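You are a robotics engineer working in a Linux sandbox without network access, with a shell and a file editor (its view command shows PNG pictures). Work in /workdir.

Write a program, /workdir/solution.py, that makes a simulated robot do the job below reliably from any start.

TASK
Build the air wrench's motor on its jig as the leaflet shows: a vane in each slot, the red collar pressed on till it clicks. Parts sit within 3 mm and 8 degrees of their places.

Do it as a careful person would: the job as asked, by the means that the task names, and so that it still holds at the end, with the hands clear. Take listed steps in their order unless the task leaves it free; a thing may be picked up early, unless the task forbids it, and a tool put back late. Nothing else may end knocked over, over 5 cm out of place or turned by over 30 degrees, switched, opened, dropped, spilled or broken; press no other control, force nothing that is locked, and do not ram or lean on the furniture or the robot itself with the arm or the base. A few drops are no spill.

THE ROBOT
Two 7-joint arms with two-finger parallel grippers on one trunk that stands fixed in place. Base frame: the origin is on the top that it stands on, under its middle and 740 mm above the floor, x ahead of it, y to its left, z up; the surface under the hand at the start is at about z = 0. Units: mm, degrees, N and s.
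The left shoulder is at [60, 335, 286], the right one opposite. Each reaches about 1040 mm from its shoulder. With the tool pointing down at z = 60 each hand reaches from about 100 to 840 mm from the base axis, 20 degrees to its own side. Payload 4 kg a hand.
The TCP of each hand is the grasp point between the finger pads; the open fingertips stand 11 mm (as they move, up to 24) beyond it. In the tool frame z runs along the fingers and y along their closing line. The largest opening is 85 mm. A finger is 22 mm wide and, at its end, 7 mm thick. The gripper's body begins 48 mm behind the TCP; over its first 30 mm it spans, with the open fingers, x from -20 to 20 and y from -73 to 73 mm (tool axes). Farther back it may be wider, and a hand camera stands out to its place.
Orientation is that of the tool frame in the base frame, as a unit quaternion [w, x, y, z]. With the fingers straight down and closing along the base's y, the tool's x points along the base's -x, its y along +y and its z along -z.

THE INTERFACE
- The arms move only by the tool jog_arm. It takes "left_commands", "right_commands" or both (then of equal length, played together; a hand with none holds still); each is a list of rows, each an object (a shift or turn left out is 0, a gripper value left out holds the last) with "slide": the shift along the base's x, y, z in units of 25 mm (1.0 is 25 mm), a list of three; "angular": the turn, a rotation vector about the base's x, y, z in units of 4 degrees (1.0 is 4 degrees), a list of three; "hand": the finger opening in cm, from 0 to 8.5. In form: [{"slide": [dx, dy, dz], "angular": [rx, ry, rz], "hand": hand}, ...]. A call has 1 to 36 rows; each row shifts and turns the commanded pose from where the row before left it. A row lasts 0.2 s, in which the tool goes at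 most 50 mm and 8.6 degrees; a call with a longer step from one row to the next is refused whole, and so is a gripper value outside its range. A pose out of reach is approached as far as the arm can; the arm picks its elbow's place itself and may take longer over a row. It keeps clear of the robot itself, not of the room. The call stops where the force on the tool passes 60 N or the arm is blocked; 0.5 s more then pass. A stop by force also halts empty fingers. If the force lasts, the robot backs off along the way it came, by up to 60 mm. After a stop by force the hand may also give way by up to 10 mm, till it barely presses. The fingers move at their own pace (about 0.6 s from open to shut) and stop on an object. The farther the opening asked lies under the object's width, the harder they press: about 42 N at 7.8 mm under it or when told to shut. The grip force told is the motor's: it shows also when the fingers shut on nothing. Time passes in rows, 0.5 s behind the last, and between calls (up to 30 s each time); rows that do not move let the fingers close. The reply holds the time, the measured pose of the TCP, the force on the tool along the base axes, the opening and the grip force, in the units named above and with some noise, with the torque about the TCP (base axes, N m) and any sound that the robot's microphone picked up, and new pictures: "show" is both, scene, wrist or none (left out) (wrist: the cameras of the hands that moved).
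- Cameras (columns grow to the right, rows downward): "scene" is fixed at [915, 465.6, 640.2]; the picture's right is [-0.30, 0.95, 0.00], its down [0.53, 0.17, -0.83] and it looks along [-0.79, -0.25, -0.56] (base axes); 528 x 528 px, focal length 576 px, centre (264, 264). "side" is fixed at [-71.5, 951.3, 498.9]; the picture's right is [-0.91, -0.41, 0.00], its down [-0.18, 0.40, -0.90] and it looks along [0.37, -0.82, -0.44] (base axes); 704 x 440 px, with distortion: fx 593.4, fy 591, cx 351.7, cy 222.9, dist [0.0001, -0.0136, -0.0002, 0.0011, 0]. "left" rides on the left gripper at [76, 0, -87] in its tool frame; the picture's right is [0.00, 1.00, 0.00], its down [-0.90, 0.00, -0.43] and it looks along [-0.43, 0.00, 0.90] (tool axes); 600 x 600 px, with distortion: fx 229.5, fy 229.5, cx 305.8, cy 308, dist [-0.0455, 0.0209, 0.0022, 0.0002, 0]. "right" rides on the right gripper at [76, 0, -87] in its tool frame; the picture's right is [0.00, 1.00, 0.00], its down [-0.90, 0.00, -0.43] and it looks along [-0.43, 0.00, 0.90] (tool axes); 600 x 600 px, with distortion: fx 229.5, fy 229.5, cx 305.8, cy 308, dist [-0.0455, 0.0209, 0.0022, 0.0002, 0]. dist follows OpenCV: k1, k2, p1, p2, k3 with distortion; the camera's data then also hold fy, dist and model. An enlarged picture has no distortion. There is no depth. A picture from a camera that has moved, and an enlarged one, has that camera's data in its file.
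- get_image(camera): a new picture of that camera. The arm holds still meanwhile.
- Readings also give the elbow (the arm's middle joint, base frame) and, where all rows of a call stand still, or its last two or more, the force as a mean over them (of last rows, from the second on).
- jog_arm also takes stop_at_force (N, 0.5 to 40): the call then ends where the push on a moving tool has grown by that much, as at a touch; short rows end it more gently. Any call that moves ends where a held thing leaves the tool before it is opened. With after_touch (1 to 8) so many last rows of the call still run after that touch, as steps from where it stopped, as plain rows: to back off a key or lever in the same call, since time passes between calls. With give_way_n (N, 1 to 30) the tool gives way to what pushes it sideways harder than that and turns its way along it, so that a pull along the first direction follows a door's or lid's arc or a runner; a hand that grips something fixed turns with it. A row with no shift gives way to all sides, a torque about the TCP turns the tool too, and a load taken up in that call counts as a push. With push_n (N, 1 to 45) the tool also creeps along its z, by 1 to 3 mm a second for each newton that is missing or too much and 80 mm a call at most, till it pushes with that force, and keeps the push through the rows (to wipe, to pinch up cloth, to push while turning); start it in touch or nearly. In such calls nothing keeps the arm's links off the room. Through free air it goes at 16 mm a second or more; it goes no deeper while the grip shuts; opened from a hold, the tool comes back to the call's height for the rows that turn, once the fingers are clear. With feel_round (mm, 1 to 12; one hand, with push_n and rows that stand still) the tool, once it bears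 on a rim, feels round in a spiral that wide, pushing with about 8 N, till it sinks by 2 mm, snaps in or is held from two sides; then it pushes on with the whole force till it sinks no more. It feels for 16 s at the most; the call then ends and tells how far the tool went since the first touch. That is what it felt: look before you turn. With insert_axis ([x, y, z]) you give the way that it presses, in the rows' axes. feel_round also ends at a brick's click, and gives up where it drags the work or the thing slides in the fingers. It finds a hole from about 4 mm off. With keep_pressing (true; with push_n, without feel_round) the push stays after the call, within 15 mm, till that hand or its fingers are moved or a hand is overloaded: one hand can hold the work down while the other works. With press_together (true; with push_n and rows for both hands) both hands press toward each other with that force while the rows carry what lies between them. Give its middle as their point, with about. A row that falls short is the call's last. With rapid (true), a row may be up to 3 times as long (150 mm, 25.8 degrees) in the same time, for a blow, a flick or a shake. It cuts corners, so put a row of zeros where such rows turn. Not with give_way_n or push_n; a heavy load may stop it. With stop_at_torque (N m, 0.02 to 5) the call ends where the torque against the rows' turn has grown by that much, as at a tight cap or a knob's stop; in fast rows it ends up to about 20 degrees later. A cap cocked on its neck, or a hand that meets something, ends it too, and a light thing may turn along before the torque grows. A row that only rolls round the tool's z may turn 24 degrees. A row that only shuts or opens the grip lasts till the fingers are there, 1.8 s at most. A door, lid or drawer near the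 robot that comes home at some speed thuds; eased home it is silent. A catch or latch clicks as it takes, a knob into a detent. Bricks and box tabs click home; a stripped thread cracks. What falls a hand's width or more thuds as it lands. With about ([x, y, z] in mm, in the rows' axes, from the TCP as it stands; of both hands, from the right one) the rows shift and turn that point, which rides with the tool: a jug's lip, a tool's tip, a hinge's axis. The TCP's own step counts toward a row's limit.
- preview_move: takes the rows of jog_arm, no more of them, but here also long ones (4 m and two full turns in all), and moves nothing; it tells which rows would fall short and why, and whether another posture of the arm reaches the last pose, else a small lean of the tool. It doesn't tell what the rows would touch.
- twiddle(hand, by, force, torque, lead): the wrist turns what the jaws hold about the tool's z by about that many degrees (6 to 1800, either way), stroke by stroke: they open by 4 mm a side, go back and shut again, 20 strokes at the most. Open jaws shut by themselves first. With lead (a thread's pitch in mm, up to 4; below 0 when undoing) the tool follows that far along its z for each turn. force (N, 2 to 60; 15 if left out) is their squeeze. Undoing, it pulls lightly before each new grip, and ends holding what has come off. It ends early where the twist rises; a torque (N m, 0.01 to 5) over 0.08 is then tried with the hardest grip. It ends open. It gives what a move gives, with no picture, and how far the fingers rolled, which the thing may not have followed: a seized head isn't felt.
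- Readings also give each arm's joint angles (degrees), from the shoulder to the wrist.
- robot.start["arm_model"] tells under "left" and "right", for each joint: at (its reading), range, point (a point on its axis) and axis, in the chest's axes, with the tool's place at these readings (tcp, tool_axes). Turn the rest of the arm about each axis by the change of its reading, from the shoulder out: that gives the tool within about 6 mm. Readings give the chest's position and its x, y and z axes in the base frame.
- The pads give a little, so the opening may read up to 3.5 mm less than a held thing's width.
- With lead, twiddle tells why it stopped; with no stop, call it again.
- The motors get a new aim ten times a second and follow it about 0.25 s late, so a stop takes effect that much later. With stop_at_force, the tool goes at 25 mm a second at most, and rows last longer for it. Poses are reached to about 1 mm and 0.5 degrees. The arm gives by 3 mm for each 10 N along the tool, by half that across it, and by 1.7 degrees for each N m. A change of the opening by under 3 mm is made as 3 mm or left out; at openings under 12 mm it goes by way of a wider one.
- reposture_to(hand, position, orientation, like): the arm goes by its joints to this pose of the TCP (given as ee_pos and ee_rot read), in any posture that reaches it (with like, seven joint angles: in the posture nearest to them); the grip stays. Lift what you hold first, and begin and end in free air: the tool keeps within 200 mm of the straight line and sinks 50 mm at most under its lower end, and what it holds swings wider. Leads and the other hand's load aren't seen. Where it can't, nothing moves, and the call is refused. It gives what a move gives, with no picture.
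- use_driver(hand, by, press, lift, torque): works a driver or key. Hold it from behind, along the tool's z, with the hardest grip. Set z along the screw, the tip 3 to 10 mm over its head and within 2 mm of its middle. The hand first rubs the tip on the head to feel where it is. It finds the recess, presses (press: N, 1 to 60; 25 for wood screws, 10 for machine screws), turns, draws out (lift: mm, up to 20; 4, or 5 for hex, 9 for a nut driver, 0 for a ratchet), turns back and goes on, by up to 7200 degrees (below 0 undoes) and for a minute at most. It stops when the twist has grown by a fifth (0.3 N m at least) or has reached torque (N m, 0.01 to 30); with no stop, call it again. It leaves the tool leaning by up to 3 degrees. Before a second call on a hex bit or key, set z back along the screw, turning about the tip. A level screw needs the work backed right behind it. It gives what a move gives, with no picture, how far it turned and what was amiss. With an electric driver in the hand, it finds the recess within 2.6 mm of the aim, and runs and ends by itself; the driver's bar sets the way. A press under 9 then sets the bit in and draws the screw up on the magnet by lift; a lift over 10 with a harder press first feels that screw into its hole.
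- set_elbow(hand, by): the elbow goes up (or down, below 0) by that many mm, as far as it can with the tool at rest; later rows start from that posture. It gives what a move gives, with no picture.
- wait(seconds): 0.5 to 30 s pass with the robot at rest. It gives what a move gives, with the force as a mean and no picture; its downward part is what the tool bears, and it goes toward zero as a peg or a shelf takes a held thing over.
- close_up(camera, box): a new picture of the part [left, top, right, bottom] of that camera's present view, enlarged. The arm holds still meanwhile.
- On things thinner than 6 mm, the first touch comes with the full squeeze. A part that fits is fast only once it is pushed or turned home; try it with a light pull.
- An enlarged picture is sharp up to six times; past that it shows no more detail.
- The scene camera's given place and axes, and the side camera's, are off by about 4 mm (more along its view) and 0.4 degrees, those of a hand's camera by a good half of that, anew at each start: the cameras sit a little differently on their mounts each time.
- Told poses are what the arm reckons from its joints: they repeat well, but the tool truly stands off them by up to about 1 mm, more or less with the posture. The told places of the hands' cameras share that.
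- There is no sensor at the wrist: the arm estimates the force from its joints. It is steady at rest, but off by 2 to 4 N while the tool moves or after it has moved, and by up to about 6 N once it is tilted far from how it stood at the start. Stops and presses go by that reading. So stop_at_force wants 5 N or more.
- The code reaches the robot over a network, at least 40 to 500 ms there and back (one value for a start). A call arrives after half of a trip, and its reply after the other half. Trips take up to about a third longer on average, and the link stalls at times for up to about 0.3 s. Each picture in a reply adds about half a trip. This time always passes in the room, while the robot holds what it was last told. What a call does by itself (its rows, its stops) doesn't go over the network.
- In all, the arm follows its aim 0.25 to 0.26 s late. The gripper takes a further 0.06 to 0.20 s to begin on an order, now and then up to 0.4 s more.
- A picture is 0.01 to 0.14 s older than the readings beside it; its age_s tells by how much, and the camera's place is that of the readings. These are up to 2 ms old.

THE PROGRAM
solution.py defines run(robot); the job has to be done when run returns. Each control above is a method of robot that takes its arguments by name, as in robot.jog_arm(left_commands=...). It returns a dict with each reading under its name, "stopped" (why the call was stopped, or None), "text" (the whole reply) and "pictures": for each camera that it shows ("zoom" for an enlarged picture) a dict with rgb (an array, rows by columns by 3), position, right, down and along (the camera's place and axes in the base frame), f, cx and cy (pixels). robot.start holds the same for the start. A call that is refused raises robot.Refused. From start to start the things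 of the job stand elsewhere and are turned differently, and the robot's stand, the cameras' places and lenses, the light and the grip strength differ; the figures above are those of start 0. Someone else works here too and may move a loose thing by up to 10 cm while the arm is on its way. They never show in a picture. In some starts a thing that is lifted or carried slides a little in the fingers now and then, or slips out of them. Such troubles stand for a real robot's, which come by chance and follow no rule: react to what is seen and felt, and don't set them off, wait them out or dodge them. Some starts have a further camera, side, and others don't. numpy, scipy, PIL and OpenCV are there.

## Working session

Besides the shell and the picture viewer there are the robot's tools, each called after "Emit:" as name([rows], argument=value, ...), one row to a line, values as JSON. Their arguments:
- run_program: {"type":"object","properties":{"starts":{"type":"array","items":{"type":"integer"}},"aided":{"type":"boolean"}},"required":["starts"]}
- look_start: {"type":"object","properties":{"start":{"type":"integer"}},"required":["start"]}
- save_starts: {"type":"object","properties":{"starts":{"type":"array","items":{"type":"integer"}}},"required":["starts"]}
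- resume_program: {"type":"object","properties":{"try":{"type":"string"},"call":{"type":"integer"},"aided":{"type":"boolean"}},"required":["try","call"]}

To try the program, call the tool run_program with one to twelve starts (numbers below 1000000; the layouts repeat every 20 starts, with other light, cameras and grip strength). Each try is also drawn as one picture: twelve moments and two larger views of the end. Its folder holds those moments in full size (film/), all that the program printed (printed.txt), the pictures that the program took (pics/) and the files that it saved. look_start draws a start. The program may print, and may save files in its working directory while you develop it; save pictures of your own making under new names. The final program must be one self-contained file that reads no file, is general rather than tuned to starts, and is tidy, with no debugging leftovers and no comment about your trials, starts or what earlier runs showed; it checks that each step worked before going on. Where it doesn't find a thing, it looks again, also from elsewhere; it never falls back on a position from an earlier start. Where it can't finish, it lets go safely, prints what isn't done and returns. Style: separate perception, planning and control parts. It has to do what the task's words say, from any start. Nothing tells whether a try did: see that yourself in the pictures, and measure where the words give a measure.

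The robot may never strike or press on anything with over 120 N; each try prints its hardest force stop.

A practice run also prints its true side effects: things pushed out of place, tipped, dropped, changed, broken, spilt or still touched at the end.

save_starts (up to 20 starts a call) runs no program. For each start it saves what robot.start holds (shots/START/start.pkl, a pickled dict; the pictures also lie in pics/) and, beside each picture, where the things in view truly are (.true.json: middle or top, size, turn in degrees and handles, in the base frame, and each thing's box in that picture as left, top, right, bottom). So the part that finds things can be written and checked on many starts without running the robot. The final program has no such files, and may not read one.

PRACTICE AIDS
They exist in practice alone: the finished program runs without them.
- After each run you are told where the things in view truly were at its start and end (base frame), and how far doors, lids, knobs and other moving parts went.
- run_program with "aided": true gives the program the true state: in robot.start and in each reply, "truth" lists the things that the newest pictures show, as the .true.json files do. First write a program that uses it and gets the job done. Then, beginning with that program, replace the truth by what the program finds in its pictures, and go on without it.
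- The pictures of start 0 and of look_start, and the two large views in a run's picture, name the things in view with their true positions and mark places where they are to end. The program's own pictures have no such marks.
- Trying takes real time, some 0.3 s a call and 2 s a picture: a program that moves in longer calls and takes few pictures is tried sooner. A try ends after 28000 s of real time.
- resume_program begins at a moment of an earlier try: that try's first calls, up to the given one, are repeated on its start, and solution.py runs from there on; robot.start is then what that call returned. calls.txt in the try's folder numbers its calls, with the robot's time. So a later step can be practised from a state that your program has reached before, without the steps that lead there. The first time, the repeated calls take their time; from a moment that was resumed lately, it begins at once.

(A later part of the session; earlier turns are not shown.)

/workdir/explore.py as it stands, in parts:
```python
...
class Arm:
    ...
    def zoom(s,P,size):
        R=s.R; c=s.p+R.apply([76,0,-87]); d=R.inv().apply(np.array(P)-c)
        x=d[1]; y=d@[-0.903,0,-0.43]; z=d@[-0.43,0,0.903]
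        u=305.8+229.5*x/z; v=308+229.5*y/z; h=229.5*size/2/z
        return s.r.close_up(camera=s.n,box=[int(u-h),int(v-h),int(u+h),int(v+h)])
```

Emit:
run_program(starts=[0], aided=true)

```text
start 0: the program ran to its end; ended at 90 s after 74 calls; force stops 0; side effects: none; picture: runs/003_start0/film.png
truly, at the start (base frame, mm): long dowel middle [365.0, 410.0, 54.0], turned -90.0 degrees; bronze end plate middle [252.0, 486.0, 8.0], turned 124.0 degrees; slotted rotor middle [296.0, 549.0, 40.0], turned -134.0 degrees; motor cylinder middle [403.0, 177.0, 24.0], turned 111.0 degrees; fibre vane middle [250.0, 140.0, 30.0], turned -90.0 degrees; fibre vane middle [250.0, 110.0, 30.0], turned -90.0 degrees; fibre vane middle [250.0, 80.0, 30.0], turned -90.0 degrees; fibre vane middle [250.0, 50.0, 30.0], turned -90.0 degrees; fibre vane middle [250.0, 20.0, 30.0], turned -90.0 degrees; fibre vane middle [250.0, -10.0, 30.0], turned -90.0 degrees; alloy end plate middle [368.0, -44.0, 6.0], turned -114.0 degrees; rotor bearing middle [185.0, 331.0, 4.0], turned -110.0 degrees; snap collar middle [150.0, -83.0, 5.0], turned -5.0 degrees; leaflet middle [575.0, 249.0, 133.0], turned -84.0 degrees
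truly, at the end (base frame, mm): long dowel middle [362.0, 411.0, 54.0], turned -90.0 degrees; bronze end plate middle [252.0, 486.0, 8.0], turned 124.0 degrees; slotted rotor middle [246.0, 565.0, 16.0], turned -108.0 degrees; motor cylinder middle [403.0, 177.0, 24.0], turned 111.0 degrees; fibre vane middle [250.0, 140.0, 30.0], turned -90.0 degrees; fibre vane middle [250.0, 110.0, 30.0], turned -90.0 degrees; fibre vane middle [250.0, 80.0, 30.0], turned -90.0 degrees; fibre vane middle [250.0, 50.0, 30.0], turned -90.0 degrees; fibre vane middle [250.0, 20.0, 30.0], turned -90.0 degrees; fibre vane middle [250.0, -10.0, 30.0], turned -90.0 degrees; alloy end plate middle [368.0, -44.0, 6.0], turned -114.0 degrees; rotor bearing middle [185.0, 331.0, 4.0], turned -110.0 degrees; snap collar middle [150.0, -83.0, 5.0], turned -5.0 degrees; leaflet middle [575.0, 249.0, 133.0], turned -84.0 degrees
[-0.7, -1.4, -1.7] [63.3, 41.4, 21.6, 77.7, -15.7, 64.0, 50.3] 59.9
go [403. 101.  77.] err [ 0.7 -0.5  0.7] [-0.08  0.08  0.  ] None [0.0, -1.1, -1.2] [63.3, 46.8, 21.3, 82.6, -19.0, 54.1, 53.1] 61.1
go [403.7 100.5  82. ] err [-0.1 -0.1 -1.1] [0. 0. 0.] None [0.0, -0.7, -2.6] [63.3, 46.5, 21.3, 82.4, -18.8, 54.6, 53.0] 62.5
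go [403. 197.  82.] err [-0.7 -0.1 -0.4] [0.24 0.08 0.  ] None [-0.9, -2.3, 0.4] [65.8, 55.9, 20.6, 61.0, -18.3, 66.2, 43.7] 63.8
go [402.3 196.9 150. ] err [0.9 0.1 1.7] [-0.32  0.   -0.  ] None [-1.2, -1.4, -0.8] [65.9, 51.7, 22.2, 56.3, -17.8, 74.7, 43.1] 65.4
go [326.  20. 150.] err [-0.2 -0.7  0.2] [ 0.   -0.11 -0.34] None [0.1, 1.9, -1.4] [52.7, 27.7, 0.3, 101.5, -0.4, 50.8, 128.1] 68.6
go [326.  20.  81.] err [ 0.4  0.4 -0.9] [0.11 0.34 0.34] None [0.4, -0.2, -0.2] [52.6, 34.7, -0.2, 105.8, 0.6, 39.5, 126.3] 69.7
go [326.4  20.4  86. ] err [-0.6 -0.3  0.2] [-0.11  0.   -0.  ] None [0.2, -1.0, -2.5] [52.6, 34.0, -0.3, 105.6, 0.6, 40.3, 126.3] 71.0
go [230.  20.  86.] err [0.6 0.  0.3] [0.11 0.23 0.11] None [0.7, 0.2, 0.2] [64.3, 29.5, 0.3, 115.1, 0.2, 35.4, 115.7] 72.4
go [230.6  20.  150. ] err [0.5 0.3 0.6] [-0.   -0.34 -0.11] None [-0.4, 0.2, -3.3] [63.0, 22.5, -1.1, 110.5, 0.6, 47.1, 115.6] 73.9
go [ 406.  -109.8  150. ] err [ 0.3  -0.78 -0.9 ] [-0.27 -0.24  0.  ] None [-1.2, 0.8, -1.6] [45.3, 25.1, 18.4, 107.5, -10.7, 49.1, 98.5] 76.4
go [ 406.  -109.8   42. ] err [-0.6   0.12  0.2 ] [ 0.26 -0.02 -0.16] None [1.4, -1.1, -1.1] [42.5, 37.1, 14.2, 113.3, -15.9, 31.6, 102.7] 77.8
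go [ 405.4 -109.7   47. ] err [-0.4  0.9 -0.3] [0. 0. 0.] None [0.5, -1.3, -2.3] [42.7, 36.5, 14.3, 113.2, -15.6, 32.2, 102.4] 79.1
go [358.  -26.7  47. ] err [ 0.2  -0.22 -0.7 ] [ 0.13  0.45 -0.1 ] None [0.0, -0.4, -0.3] [56.6, 37.7, 15.9, 110.6, -16.9, 33.6, 90.3] 80.5
go [358.2 -26.9 150. ] err [-0.2 -0.3  1.3] [-0.26  0.01 -0.06] None [1.2, -2.3, -2.0] [60.0, 26.3, 20.3, 105.2, -11.4, 49.9, 85.8] 82.3
go [188.  -17.2 150. ] err [ 0.9   0.48 -0.7 ] [-0.11  0.2  -0.  ] None [1.2, -0.6, -2.0] [57.5, 17.7, -12.6, 119.5, 5.8, 43.2, 166.4] 86.0
go [188.  -17.2  39. ] err [-0.2   0.28 -0.1 ] [ 0.31 -0.08  0.1 ] None [1.3, -1.9, 0.4] [58.6, 33.2, -12.2, 125.9, 17.5, 22.7, 154.8] 87.4
go [187.8 -16.9  44. ] err [ 0.2 -0.2 -0.5] [-0.06  0.1  -0.  ] None [0.8, -1.6, -1.8] [58.3, 32.5, -12.5, 125.9, 17.4, 23.4, 154.9] 88.7
go [ 140.  -100.3   44. ] err [ 0.1  -0.08  1.  ] [0.14 0.21 0.1 ] None [1.6, 1.3, -1.1] [63.9, 26.7, -8.7, 142.9, 20.9, 11.5, 147.6] 90.0
```

```bash
cd /workdir; head -c 5000 runs/003_start0/printed.txt; ls runs/003_start0/pics | grep png; ls -la --time-style=full-iso runs/003_start0; python3 -c "
import cv2,numpy as np,glob
fs=sorted(glob.glob('runs/003_start0/pics/*zoom.png'))
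ims=[cv2.resize(cv2.imread(f),(400,400),interpolation=cv2.INTER_AREA) for f in fs]
print(len(ims),cv2.imread(fs[0]).shape)
cv2.imwrite('v/a.png',np.vstack([np.hstack(ims[4*i:4*i+4]) for i in range(5)]))"
```

```text
[{'name': 'long dowel', 'centre': [365.0, 410.0, 54.0], 'size': [5.0, 5.0, 92.0], 'yaw': -90.0, 'tilt': 0, 'foot_top_z': [8.0, 100.0]}, {'name': 'bronze end plate', 'centre': [252.0, 486.0, 8.0], 'size': [58.0, 58.0, 15.0], 'yaw': 124.0, 'tilt': 0, 'foot_top_z': [0.0, 15.0]}]
go [350 486 250] err [-0.9  0.   0.1] [0. 0. 0.] None [2.7, -1.7, -0.6] [-4.9, 6.4, 26.7, 111.6, -3.5, 62.5, -146.8] 1.1
go [349.1 486.  150. ] err [ 0.8  0.1 -0.7] [-0.11 -0.11 -0.  ] None [1.2, -0.9, -0.4] [-8.0, 16.5, 25.5, 122.2, -10.6, 43.1, -139.6] 2.5
go [328. 486. 150.] err [-0.4 -0.1  0.3] [0.   0.46 0.11] None [0.8, 0.6, -1.4] [-8.8, 14.1, 26.4, 125.5, -9.6, 42.0, -138.3] 3.5
go [328. 486.  45.] err [-0.2  0.4 -0.4] [ 0.11 -0.34  0.11] None [0.2, -0.9, 0.3] [-17.6, 30.2, 17.0, 131.7, -23.7, 21.2, -125.2] 5.0
go [327.8 486.4  50. ] err [-0.1 -0.2  0.2] [-0.    0.11 -0.11] None [-2.0, -0.8, -0.2] [-17.0, 29.2, 17.8, 131.5, -23.1, 22.3, -125.7] 6.3
go [232. 486.  50.] err [ 0.4 -0.7  0.4] [ 0.   -0.11  0.  ] None [0.4, -0.3, -0.9] [-36.2, 24.4, 7.8, 145.1, -16.4, 11.3, -120.6] 7.7
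5.26 times; it has an f, cx and cy of its own dict_keys(['stopped', 'text', '5.26 times; it has an f, cx and cy of its own', 'truth', 'pictures']) {'position': array([156.9, 485.7, 138.3]), 'right': array([ 1.e-03,  1.e+00, -9.e-04]), 'down': array([ 9.048e-01, -6.000e-04,  4.257e-01]), 'along': array([ 0.4257, -0.0012, -0.9048]), 'f': 1207.6, 'cx': 296.4, 'cy': 32.1, 'age_s': 0.111}
t: 7.7
left_ee_pos: [232.4, 485.3, 50.4]
left_ee_rot: [-0.001, 0.0, 1.0, 0.0]
left_wrist_force: [0.4, -0.3, -0.9]
left_ft_torque: [0.23, 0.07, 0.04]
left_gripper_width: 85.2
left_grasp_force: 0.0
left_joint angles: [-36.2, 24.4, 7.8, 145.1, -16.4, 11.3, -120.6]
left_elbow: [198.1, 436.8, 669.1]
right_ee_pos: [372.4, 47.5, 248.8]
right_ee_rot: [-0.001, 0.0, 1.0, 0.001]
right_wrist_force: [0.0, 0.1, 0.0]
right_ft_torque: [-0.02, 0.0, -0.01]
right_gripper_width: 85.2
right_grasp_force: 0.2
right_joint angles: [50.1, 27.2, 0.0, 81.6, -0.1, 71.1, 129.8]
right_elbow: [188.0, -185.9, 660.0]
left joints allow a turn about the tool's z of: [360.0, -50.0]
chest position: [0.1, 0.0, 285.9]
chest axes: [[1.0, 0.0, 0.0], [0.0, 1.0, 0.0], [0.0, 0.0, 1.0]] dict_keys(['stopped', 'text', 't', 'left_ee_pos', 'left_ee_rot', 'left_wrist_force', 'left_ft_torque', 'left_gripper_width', 'left_grasp_force', 'left_joint angles', 'left_elbow', 'right_ee_pos', 'right_ee_rot', 'right_wrist_force', 'right_ft_torque', 'right_gripper_width', 'right_grasp_force', 'right_joint angles', 'right_elbow', "left joints allow a turn about the tool's z of", 'chest position', 'chest axes', 'truth', 'pictures'])
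go [232.4 485.3 150. ] err [-0.3  0.7  0. ] [ 0.   -0.    0.11] None [-1.1, -0.1, 0.0] [-22.4, 4.7, 21.6, 137.0, -2.7, 38.8, -133.9] 9.4
go [372. 549. 150.] err [ 0.9 -0.7 -0.7] [ 0.   -0.11 -0.46] None [-1.3, -2.1, -1.4] [-21.8, 21.9, 17.5, 112.7, -8.8, 46.7, -136.2] 11.1
go [372. 549. 100.] err [-0.2  1.2  0.5] [0. 0. 0.] None [0.6, -1.0, 1.0] [-23.5, 27.4, 16.1, 116.2, -11.9, 38.0, -132.7] 12.2
go [371.8 550.2 105. ] err [-0.3 -0.4 -0.8] [0. 0. 0.] None [-0.2, -1.0, 0.0] [-23.3, 26.9, 16.3, 116.1, -11.7, 38.6, -132.8] 13.5
go [276. 549. 105.] err [ 0.4 -0.2  0.8] [-0.11  0.23  0.  ] None [1.1, -0.2, 0.4] [-31.3, 19.8, 18.0, 129.1, -11.5, 32.3, -122.0] 14.9
go [276.4 548.8 150. ] err [-0.1  0.3  0.4] [ 0.   -0.11 -0.  ] None [0.8, -1.9, -1.2] [-28.1, 13.6, 20.9, 125.5, -7.2, 41.8, -126.1] 16.4
go [441. 410. 150.] err [-0.5  1.1 -0.6] [0.11 0.   0.  ] None [-1.0, -0.1, -1.5] [-2.1, 22.5, 13.6, 111.4, -7.2, 46.9, -160.4] 19.1
go [441. 410. 120.] err [-0.2 -1.5  0.6] [ 0.11 -0.11  0.  ] None [2.4, -0.4, 0.6] [-3.5, 25.5, 11.4, 113.4, -7.5, 41.9, -160.6] 20.1
go [440.8 408.5 125. ] err [ 0.3 -0.4 -0.7] [-0.    0.11 -0.  ] None [-1.1, -0.5, -1.3] [-3.2, 25.1, 11.6, 113.1, -7.4, 42.5, -160.8] 22.1
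go [345. 410. 125.] err [-0.3  0.2  0.2] [0.11 0.23 0.  ] None [0.2, -0.4, 0.4] [-4.9, 15.5, 13.6, 129.5, -6.4, 35.4, -156.7] 23.5
go [344.7 410.2 150. ] err [ 0.4  0.1 -0.2] [-0.11 -0.11 -0.  ] None [-0.5, 0.1, -2.0] [-3.7, 12.2, 14.6, 127.2, -4.8, 41.0, -158.5] 24.9
go [441. 450. 150.] err [ 0.7  0.4 -0.4] [ 0.11 -0.23  0.  ] None [-2.1, -0.8, -0.8] [-8.0, 23.8, 13.1, 109.0, -7.1, 48.1, -155.1] 26.2
go [441. 450. 130.] err [-0.3  0.   0. ] [0.   0.   0.11] None [-0.5, -2.2, 0.4] [-8.2, 25.6, 12.9, 110.9, -8.0, 44.4, -154.3] 27.2
go [440.7 450.   65. ] err [-0.8 -0.5  0.3] [ 0.11 -0.   -0.11] None [0.1, -0.5, -0.1] [-9.5, 33.0, 11.4, 114.7, -11.4, 33.4, -151.4] 28.9
go [345. 450.  65.] err [0.6 0.  0. ] [-0.46  0.11  0.  ] None [1.5, 0.9, 0.6] [-15.6, 26.1, 9.1, 131.1, -9.1, 23.1, -147.8] 30.4
go [345.6 450.  150. ] err [0.  0.1 1. ] [-0.   -0.    0.11] None [0.7, -0.7, -0.8] [-10.7, 13.5, 14.3, 125.0, -4.3, 41.6, -152.1] 32.1
go [223.  265.2 150. ] err [-0.3   0.42 -0.5 ] [-0.18  0.37  0.16] None [0.5, 0.6, 0.4] [12.0, -2.5, -9.3, 144.4, -0.2, 38.0, -141.0] 34.4
go [223.  265.2  38. ] err [ 0.5   0.12 97.4 ] [0.06 0000_left.png
000_right.png
000_scene.png
000_side.png
005_zoom.png
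009_zoom.png
014_zoom.png
017_zoom.png
022_zoom.png
026_zoom.png
031_zoom.png
034_zoom.png
039_zoom.png
043_zoom.png
048_zoom.png
051_zoom.png
060_zoom.png
063_zoom.png
068_zoom.png
072_zoom.png
077_zoom.png
080_zoom.png
086_zoom.png
089_zoom.png
total 1068
drwxr-xr-x 4 agent agent    4096 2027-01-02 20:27:58.183164065 +0000 .
drwxr-xr-x 4 agent agent    4096 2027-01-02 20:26:25.095160139 +0000 ..
-rw-r--r-- 1 agent agent    1334 1970-01-01 00:00:00.000000000 +0000 calls.txt
drwxr-xr-x 2 agent agent    4096 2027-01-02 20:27:58.159164064 +0000 film
-rw-r--r-- 1 agent agent 1055383 1970-01-01 00:00:00.000000000 +0000 film.png
drwxr-xr-x 2 agent agent    4096 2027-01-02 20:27:51.491625522 +0000 pics
-rw-r--r-- 1 agent agent    9136 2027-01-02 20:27:50.783163753 +0000 printed.txt
-rw-r--r-- 1 agent agent    2368 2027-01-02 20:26:25.104469963 +0000 solution.py
20 (600, 600, 3)
```

View /workdir/v/a.png

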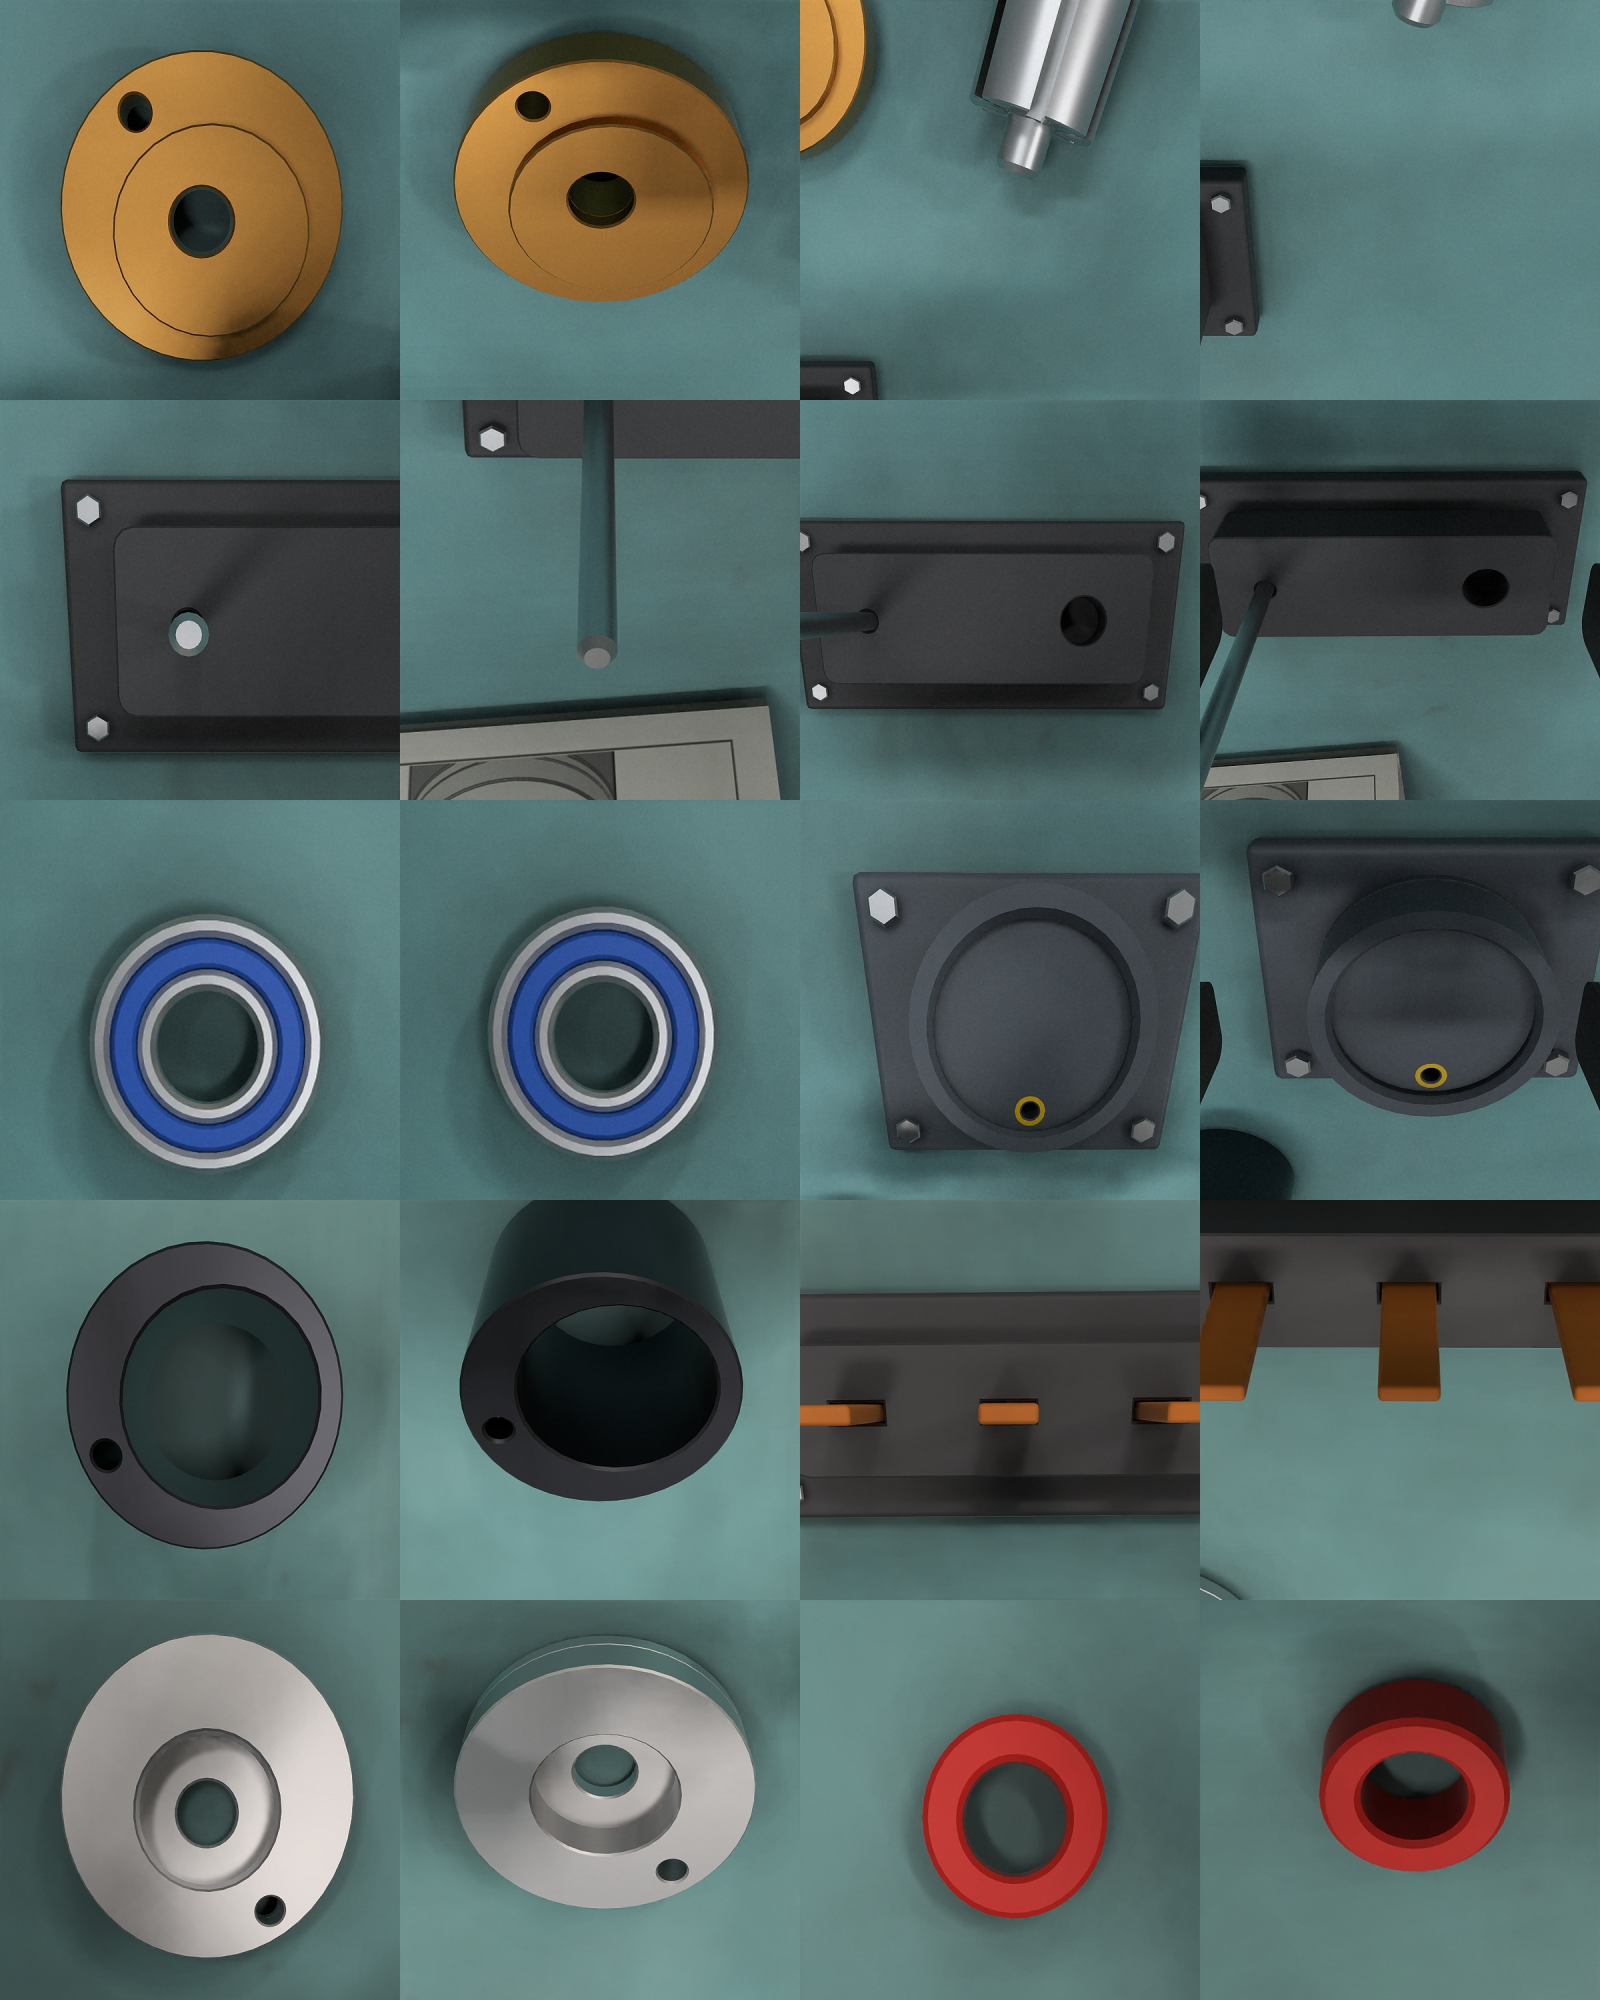

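```bash
cd /workdir; sed -n '48,62p' runs/003_start0/printed.txt | cut -c1-220; cat runs/003_start0/pics/005_zoom.json; ls runs/003_start0/pics | grep -v zoom; cat > geo.py <<'E'
import json,cv2,numpy as np
def load(f):
    d=json.load(open(f.replace('.png','.json'))); d={k:(np.array(v) if isinstance(v,list) else v) for k,v in d.items()}
    d['rgb']=cv2.imread(f)[:,:,::-1].copy(); return d
def proj(c,P):
    d=np.asarray(P,float)-c['position']; z=d@c['along']; x=d@c['right']/z; y=d@c['down']/z
    if 'dist' in c:
        k1,k2,p1,p2,k3=c['dist']; r2=x*x+y*y; s=1+k1*r2+k2*r2*r2+k3*r2**3
        x,y=x*s+2*p1*x*y+p2*(r2+2*x*x), y*s+p1*(r2+2*y*y)+2*p2*x*y
    return np.stack([c['cx']+c['f']*x,c['cy']+c.get('fy',c['f'])*y],-1)
def ortho(c,ctr,half,res):
    n=int(2*half/res); g=(np.arange(n)-(n-1)/2)*res
    X,Y=np.meshgrid(g,g)
    P=np.stack([ctr[0]+X,ctr[1]-Y,np.full_like(X,ctr[2])],-1)
    uv=proj(c,P).astype(np.float32)
    return cv2.remap(c['rgb'],uv[...,0]-.5,uv[...,1]-.5,cv2.INTER_CUBIC)
E
cat > /tmp/c.py <<'E'
import sys; sys.path.insert(0,'/workdir')
from geo import *
from scipy.optimize import least_squares
from scipy.ndimage import map_coordinates, gaussian_filter
def circ(c,ctr,r0,z,win=1.0):
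    # fit circle to strongest edge near r0
    x,y,r=ctr[0],ctr[1],r0
    for w in (win*2,win,win/2):
        a=np.linspace(0,2*np.pi,120,endpoint=False); t=np.linspace(-w,w,41)
        P=np.stack([x+np.outer(np.cos(a),r+t),y+np.outer(np.sin(a),r+t),np.full((120,41),z)],-1)
        uv=proj(c,P); I=np.stack([map_coordinates(gaussian_filter(c['rgb'][...,k].astype(float),.8),[uv[...,1]-.5,uv[...,0]-.5],order=1) for k in range(3)],-1)
        g=np.linalg.norm(np.gradient(I,axis=1),axis=-1); k=g.argmax(1); Q=P[np.arange(120),k,:2]
        s=least_squares(lambda p:np.hypot(*(Q-p[:2]).T)-p[2],[x,y,r],loss='cauchy',f_scale=.08); x,y,r=s.x
    return np.round([x,y,r,np.median(abs(s.fun))],2)
D='runs/003_start0/pics/'
out=[]
for n,ctr,half in [('005',(252,486,12),35),('043',(290,250,30),45),('060',(403,177,47),35),('077',(368,-44,12),35),('086',(150,-83,9),15),('039',(185,331,8),18)]:
    pass
import glob
fs=sorted(glob.glob(D+'*zoom.png')); print([f[-12:-9] for f in fs])
for i,ctr,half in [(0,(252,486,12),35),(10,(290,250,30),50),(12,(403,177,47),35),(16,(368,-44,12),35),(18,(150,-83,9),17.5),(8,(185,331,8),17.5)]:
    c=load(fs[i]); im=ortho(c,ctr,half,half/300)
    for k in range(-10,11):
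        p=int(300+k*5/(half/300)); 
        cv2.line(im,(p,0),(p,12),(255,255,0)); cv2.line(im,(0,p),(12,p),(255,255,0))
    out.append(im[:600,:600,::-1])
cv2.imwrite('v/a.png',np.vstack([np.hstack(out[:3]),np.hstack(out[3:])]))
E
python3 /tmp/c.py
```

```text
go [175.  348.3  43. ] err [ 48.4  -82.72  88.7 ] [0.   0.   0.41] None [0.3, -0.2, 0.2] [-46.9, 7.9, -72.2, 145.1, 13.9, 33.1, -156.5] 39.5
go [223.4 265.6 150. ] err [ 0.6 -0.2  0.7] [ 0.06  0.1  -0.31] None [0.8, 0.6, -2.1] [-46.2, -3.3, -62.3, 142.8, -4.7, 38.7, -132.3] 41.1
go [366. 250. 150.] err [ 0.7  0.4 -0.1] [ 0.23 -0.34 -0.11] None [-0.3, 0.5, -0.6] [47.9, 17.2, 42.0, 124.2, -16.7, 44.3, -175.1] 44.3
go [366. 250.  60.] err [-0.5  0.8 -0.5] [-0.11  0.11  0.  ] None [1.0, -0.4, -0.4] [41.4, 30.7, 36.1, 130.9, -38.1, 28.9, -154.7] 45.9
go [365.5 250.8  65. ] err [ 0.2 -0.1  0.2] [ 0.11 -0.    0.11] None [-0.3, -1.9, -1.5] [42.2, 29.9, 37.2, 130.7, -37.1, 29.8, -155.6] 47.3
go [270. 250.  65.] err [ 6.6 -0.4 -0.3] [-0.11  0.23  0.11] None [0.3, -0.5, 0.5] [38.9, 21.7, 23.6, 145.0, -30.0, 16.9, -167.8] 49.0
go [276.6 249.6 250. ] err [0.2 0.3 1.1] [ 0.11 -0.11  0.  ] None [0.8, -1.2, -1.4] [118.3, 23.3, 125.4, 125.2, -20.1, 70.0, -163.3] 52.1
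go [350 500 250] err [-0.4  0.5 -1.2] [ 0.23 -0.11  0.  ] None [0.4, 0.3, -0.3] [102.1, -10.3, 129.3, 110.8, 8.7, 63.0, -156.2] 54.5
go [350  47 200] err [-0.4  0.3 -0.7] [ 0.11 -0.    0.11] None [1.0, -0.6, -0.9] [51.6, 28.2, -1.1, 89.9, 0.5, 62.0, 127.1] 55.6
go [349.6  47.3 150. ] err [-0.1  0.1  0.5] [0. 0. 0.] None [-0.6, -1.1, -0.9] [51.1, 31.7, -1.7, 94.1, 1.0, 54.2, 126.7] 56.8
go [403. 101. 150.] err [0.3 0.4 0.6] [0.16 0.   0.  ] None [-0.7, -1.4, -1.7] [63.3, 41.4, 21.6, 77.7, -15.7, 64.0, 50.3] 59.9
go [403. 101.  77.] err [ 0.7 -0.5  0.7] [-0.08  0.08  0.  ] None [0.0, -1.1, -1.2] [63.3, 46.8, 21.3, 82.6, -19.0, 54.1, 53.1] 61.1
go [403.7 100.5  82. ] err [-0.1 -0.1 -1.1] [0. 0. 0.] None [0.0, -0.7, -2.6] [63.3, 46.5, 21.3, 82.4, -18.8, 54.6, 53.0] 62.5
go [403. 197.  82.] err [-0.7 -0.1 -0.4] [0.24 0.08 0.  ] None [-0.9, -2.3, 0.4] [65.8, 55.9, 20.6, 61.0, -18.3, 66.2, 43.7] 63.8
go [402.3 196.9 150. ] err [0.9 0.1 1.7] [-0.32  0.   -0.  ] None [-1.2, -1.4, -0.8] [65.9, 51.7, 22.2, 56.3, -17.8, 74.7, 43.1] 65.4
{"position": [251.9, 486.5, 133.0], "right": [0.0013, 1.0, -0.002], "down": [0.9049, -0.0004, 0.4255], "along": [0.4255, -0.0024, -0.9049], "f": 820.8, "cx": 305.0, "cy": 700.2, "age_s": 0.097}000_left.json
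000_left.png
000_right.json
000_right.png
000_scene.json
000_scene.png
000_side.json
000_side.png
['005', '009', '014', '017', '022', '026', '031', '034', '039', '043', '048', '051', '060', '063', '068', '072', '077', '080', '086', '089']
```

View /workdir/v/a.png

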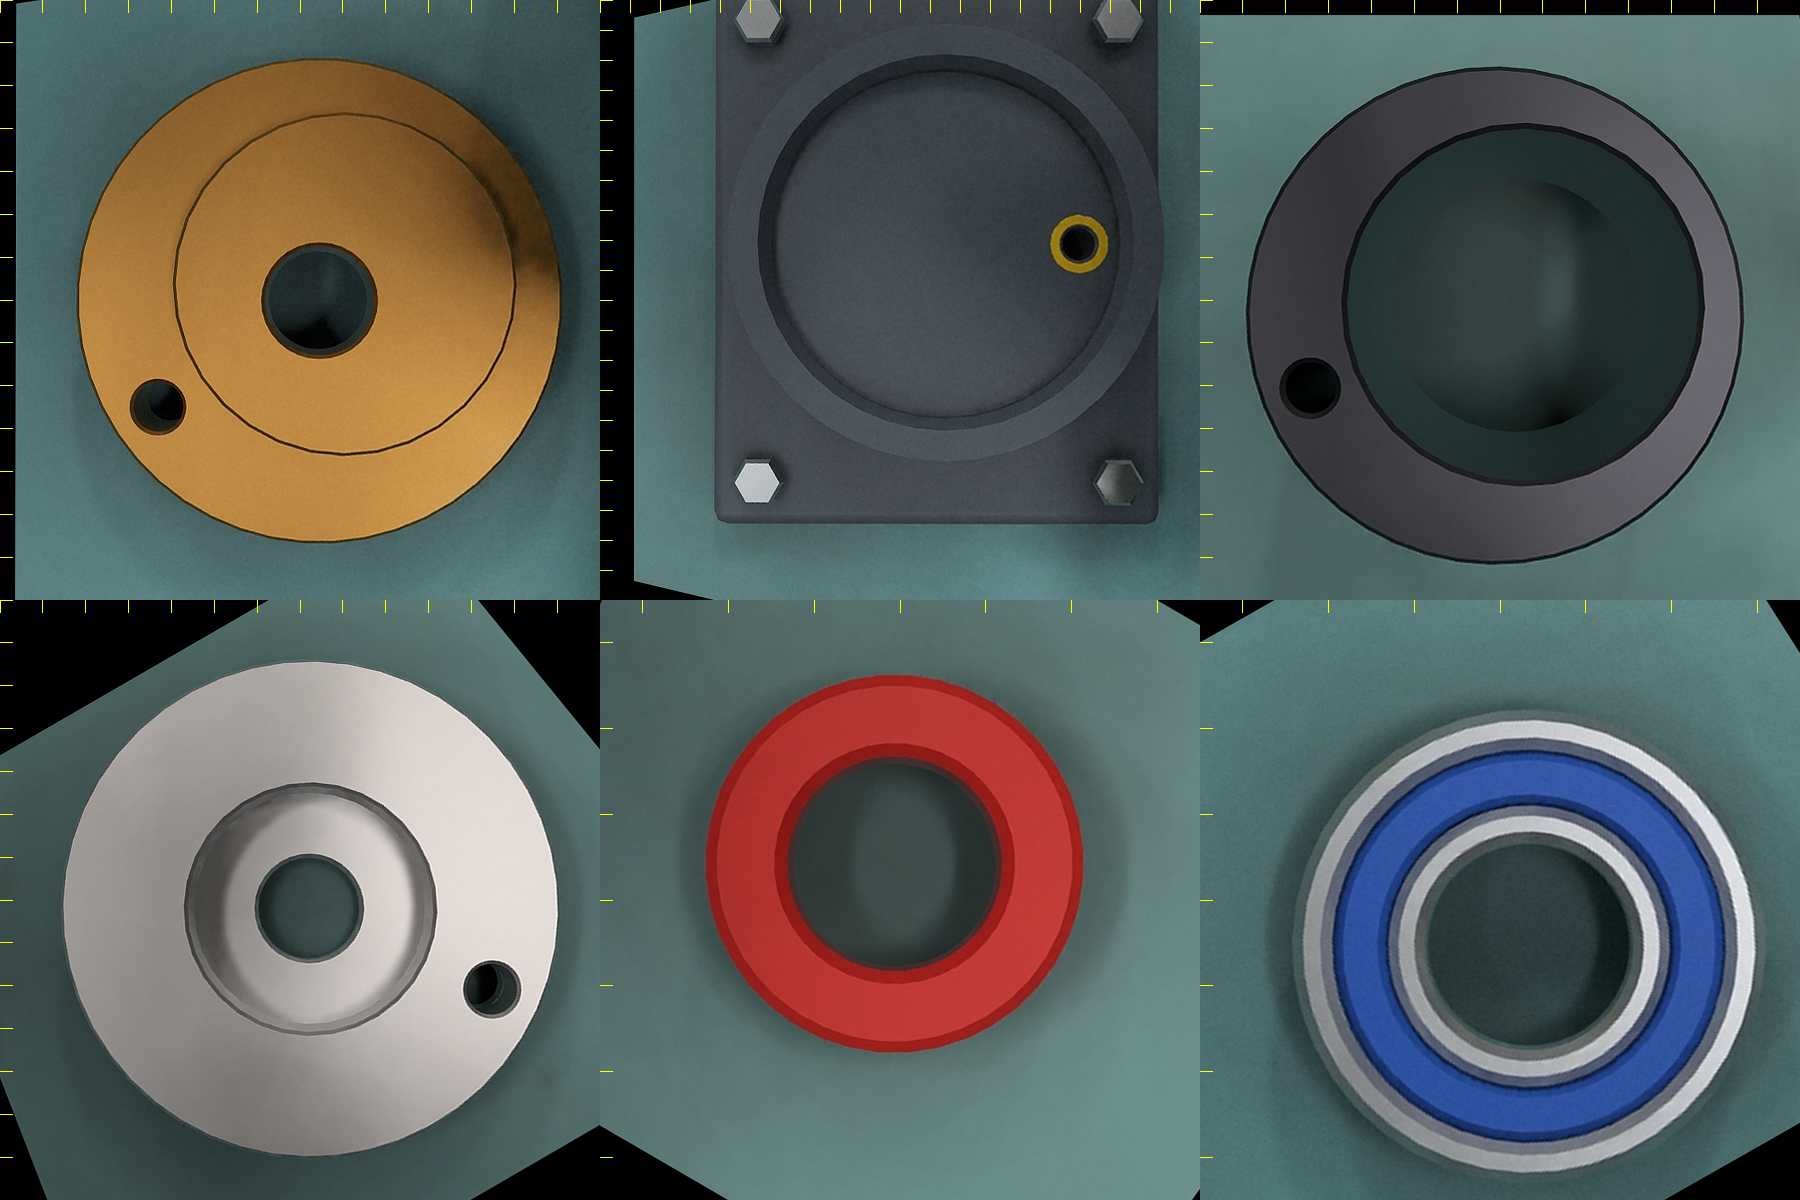

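```bash
cd /workdir; cat explore.py > solution.py; cat >> solution.py <<'E'
def run(robot):
    A=Arm(robot,'right')
    p0=A.p.copy(); R0=A.R; cmd=p0.copy()
    def jog(d,n=1,tag='',extra=0,w=(0,0,0),**kw):
        nonlocal cmd
        cmd=cmd+np.array(d)
        rows=[{'slide':list(np.array(d)/n/25),'angular':list(np.array(w)/n/4)}]*n+[{}]*extra
        A.last=robot.jog_arm(right_commands=rows,**kw)
        print(tag,d,n,extra,'m-cmd',np.round(A.p-cmd,1),'m',np.round(A.p-p0,1),np.round((A.R*R0.inv()).as_rotvec(degrees=True),2),A.last['right_wrist_force'],A.last['t'])
    jog([0,0,0]);jog([0,0,0]);jog([0,0,0],extra=3)
    jog([0,0,-100],3)
    jog([0,0,0]);jog([0,0,0]);jog([0,0,0],extra=3)
    A.last=robot.wait(seconds=1); print(np.round(A.p-cmd,1),A.last['right_wrist_force'])
    for i in range(6): jog([.2,0,0])
    for i in range(6): jog([-.2,0,0])
    for i in range(4): jog([0,.5,0])
    for i in range(4): jog([0,0,-1])
    for i in range(4): jog([0,0,-2])
    for i in range(3): jog([0,0,-5])
    for i in range(3): jog([0,0,20]); jog([0,0,-20])
    for i in range(3): jog([0,0,20],10); jog([0,0,-20],10)
    for i in range(3): jog([0,0,20],1,extra=3); jog([0,0,-20],1,extra=3)
    for i in range(2): jog([0,0,20],4,'saf',stop_at_force=8); jog([0,0,-20],4,'saf',stop_at_force=8)
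    for i in range(3): jog([50,0,0],2); jog([-50,0,0],2)
    for i in range(3): jog([0,0,0],1,w=(0,0,.3))
    for i in range(3): jog([0,0,0],1,w=(0,.3,0))
    for i in range(3): jog([0,0,0],1,w=(0,0,5))
    print(A.last['text'])
    print(robot.preview_move(right_commands=[{'slide':[-12,-10,-3]}]))
    print(robot.preview_move(right_commands=[{'slide':[1,0,0]},{'angular':[0,0,30]},{'angular':[0,0,-90]}]))
    print(robot.preview_move(right_commands=[{'slide':[1,0,0]}]))
    print([m for m in dir(robot) if not m.startswith('_')])
    import os; print(os.getcwd())
E
```

```text
(no output)
```

Emit:
run_program(starts=[0])

```text
start 0: the program ran to its end; ended at 90 s after 75 calls; force stops 0; side effects: none; picture: runs/004_start0/film.png
truly, at the start (base frame, mm): long dowel middle [365.0, 410.0, 54.0], turned -90.0 degrees; bronze end plate middle [252.0, 486.0, 8.0], turned 124.0 degrees; slotted rotor middle [296.0, 549.0, 40.0], turned -134.0 degrees; motor cylinder middle [403.0, 177.0, 24.0], turned 111.0 degrees; fibre vane middle [250.0, 140.0, 30.0], turned -90.0 degrees; fibre vane middle [250.0, 110.0, 30.0], turned -90.0 degrees; fibre vane middle [250.0, 80.0, 30.0], turned -90.0 degrees; fibre vane middle [250.0, 50.0, 30.0], turned -90.0 degrees; fibre vane middle [250.0, 20.0, 30.0], turned -90.0 degrees; fibre vane middle [250.0, -10.0, 30.0], turned -90.0 degrees; alloy end plate middle [368.0, -44.0, 6.0], turned -114.0 degrees; rotor bearing middle [185.0, 331.0, 4.0], turned -110.0 degrees; snap collar middle [150.0, -83.0, 5.0], turned -5.0 degrees; leaflet middle [575.0, 249.0, 133.0], turned -84.0 degrees
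truly, at the end (base frame, mm): long dowel middle [365.0, 410.0, 54.0], turned -90.0 degrees; bronze end plate middle [252.0, 486.0, 8.0], turned 124.0 degrees; slotted rotor middle [296.0, 549.0, 40.0], turned -134.0 degrees; motor cylinder middle [403.0, 177.0, 24.0], turned 111.0 degrees; fibre vane middle [250.0, 140.0, 30.0], turned -90.0 degrees; fibre vane middle [250.0, 110.0, 30.0], turned -90.0 degrees; fibre vane middle [250.0, 80.0, 30.0], turned -90.0 degrees; fibre vane middle [250.0, 50.0, 30.0], turned -90.0 degrees; fibre vane middle [250.0, 20.0, 30.0], turned -90.0 degrees; fibre vane middle [250.0, -10.0, 30.0], turned -90.0 degrees; alloy end plate middle [368.0, -44.0, 6.0], turned -114.0 degrees; rotor bearing middle [185.0, 331.0, 4.0], turned -110.0 degrees; leaflet middle [575.0, 249.0, 133.0], turned -84.0 degrees
 0] 1 0 m-cmd [-0.2 -0.2 -0.1] m [  -0.2    1.8 -127.1] [ 0.   -0.    0.92] [1.4, -0.5, -0.3] 84.4
 [0, 0, 0] 1 0 m-cmd [ 0.1  0.  -0.1] m [ 1.000e-01  2.000e+00 -1.271e+02] [-0.23  0.46  0.92] [0.3, -1.0, -0.5] 85.4
 [0, 0, 0] 1 0 m-cmd [-0.3  0.  -0.1] m [  -0.3    2.  -127.1] [0.23 1.03 1.03] [0.7, 0.1, -0.7] 86.3
 [0, 0, 0] 1 0 m-cmd [ 0.1 -0.3 -0.3] m [ 1.000e-01  1.700e+00 -1.273e+02] [0.12 1.03 5.73] [1.0, -0.7, -2.4] 87.3
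 [0, 0, 0] 1 0 m-cmd [-0.5  0.2 -0.3] m [  -0.5    2.2 -127.3] [ 0.13  1.14 10.91] [0.0, -1.5, -2.0] 88.3
 [0, 0, 0] 1 0 m-cmd [ 0.7  0.  -0.1] m [   0.7    2.  -127.1] [ 0.02  1.14 15.87] [0.3, 0.3, -2.5] 89.2
t: 89.2
left_ee_pos: [395.4, 486.5, 300.7]
left_ee_rot: [0.003, 0.001, 1.0, -0.001]
left_wrist_force: [0.1, -0.1, 0.1]
left_ft_torque: [0.02, 0.01, 0.0]
left_gripper_width: 85.2
left_grasp_force: 0.1
left_joint angles: [-3.5, 9.4, 25.9, 98.3, -4.5, 73.1, -149.5]
left_elbow: [130.9, 339.9, 700.9]
right_ee_pos: [373.1, 49.5, 121.8]
right_ee_rot: [-0.011, -0.138, 0.99, 0.001]
right_wrist_force: [0.3, 0.3, -2.5]
right_ft_torque: [0.09, 0.19, -0.01]
right_gripper_width: 85.2
right_grasp_force: 0.0
right_joint angles: [46.3, 36.5, -5.4, 91.7, 2.9, 52.8, 143.4]
right_elbow: [236.0, -153.0, 624.1]
right joints allow a turn about the tool's z of: [360.0, -80.0]
chest position: [0.1, 0.0, 285.9]
chest axes: [[1.0, 0.0, 0.0], [0.0, 1.0, 0.0], [0.0, 0.0, 1.0]]
{'stopped': None, 'text': 'right hand would fall short: row 1 (row 1: joint 4 at its end (1 is at the shoulder); short by 110.0 mm and 0.0 degrees; no clear posture reaches the last pose from here; it does with the tool turned by [-29.0, -8.0, 1.0] degrees about the base axes)', 'right hand would fall short': 'row 1 (row 1: joint 4 at its end (1 is at the shoulder); short by 110.0 mm and 0.0 degrees; no clear posture reaches the last pose from here; it does with the tool turned by [-29.0, -8.0, 1.0] degrees about the base axes)', 'pictures': {}}
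{'stopped': None, 'text': 'right hand would fall short: row 2, 3 (row 2: joint 6, 7 at its end (1 is at the shoulder); short by 0.0 mm and 36.0 degrees; another posture of the arm reaches the last pose)', 'right hand would fall short': 'row 2, 3 (row 2: joint 6, 7 at its end (1 is at the shoulder); short by 0.0 mm and 36.0 degrees; another posture of the arm reaches the last pose)', 'pictures': {}}
{'stopped': None, 'text': 'every row is in reach', 'every row is in reach': '', 'pictures': {}}
['Refused', 'start']
/workdir/runs/004_start0
```

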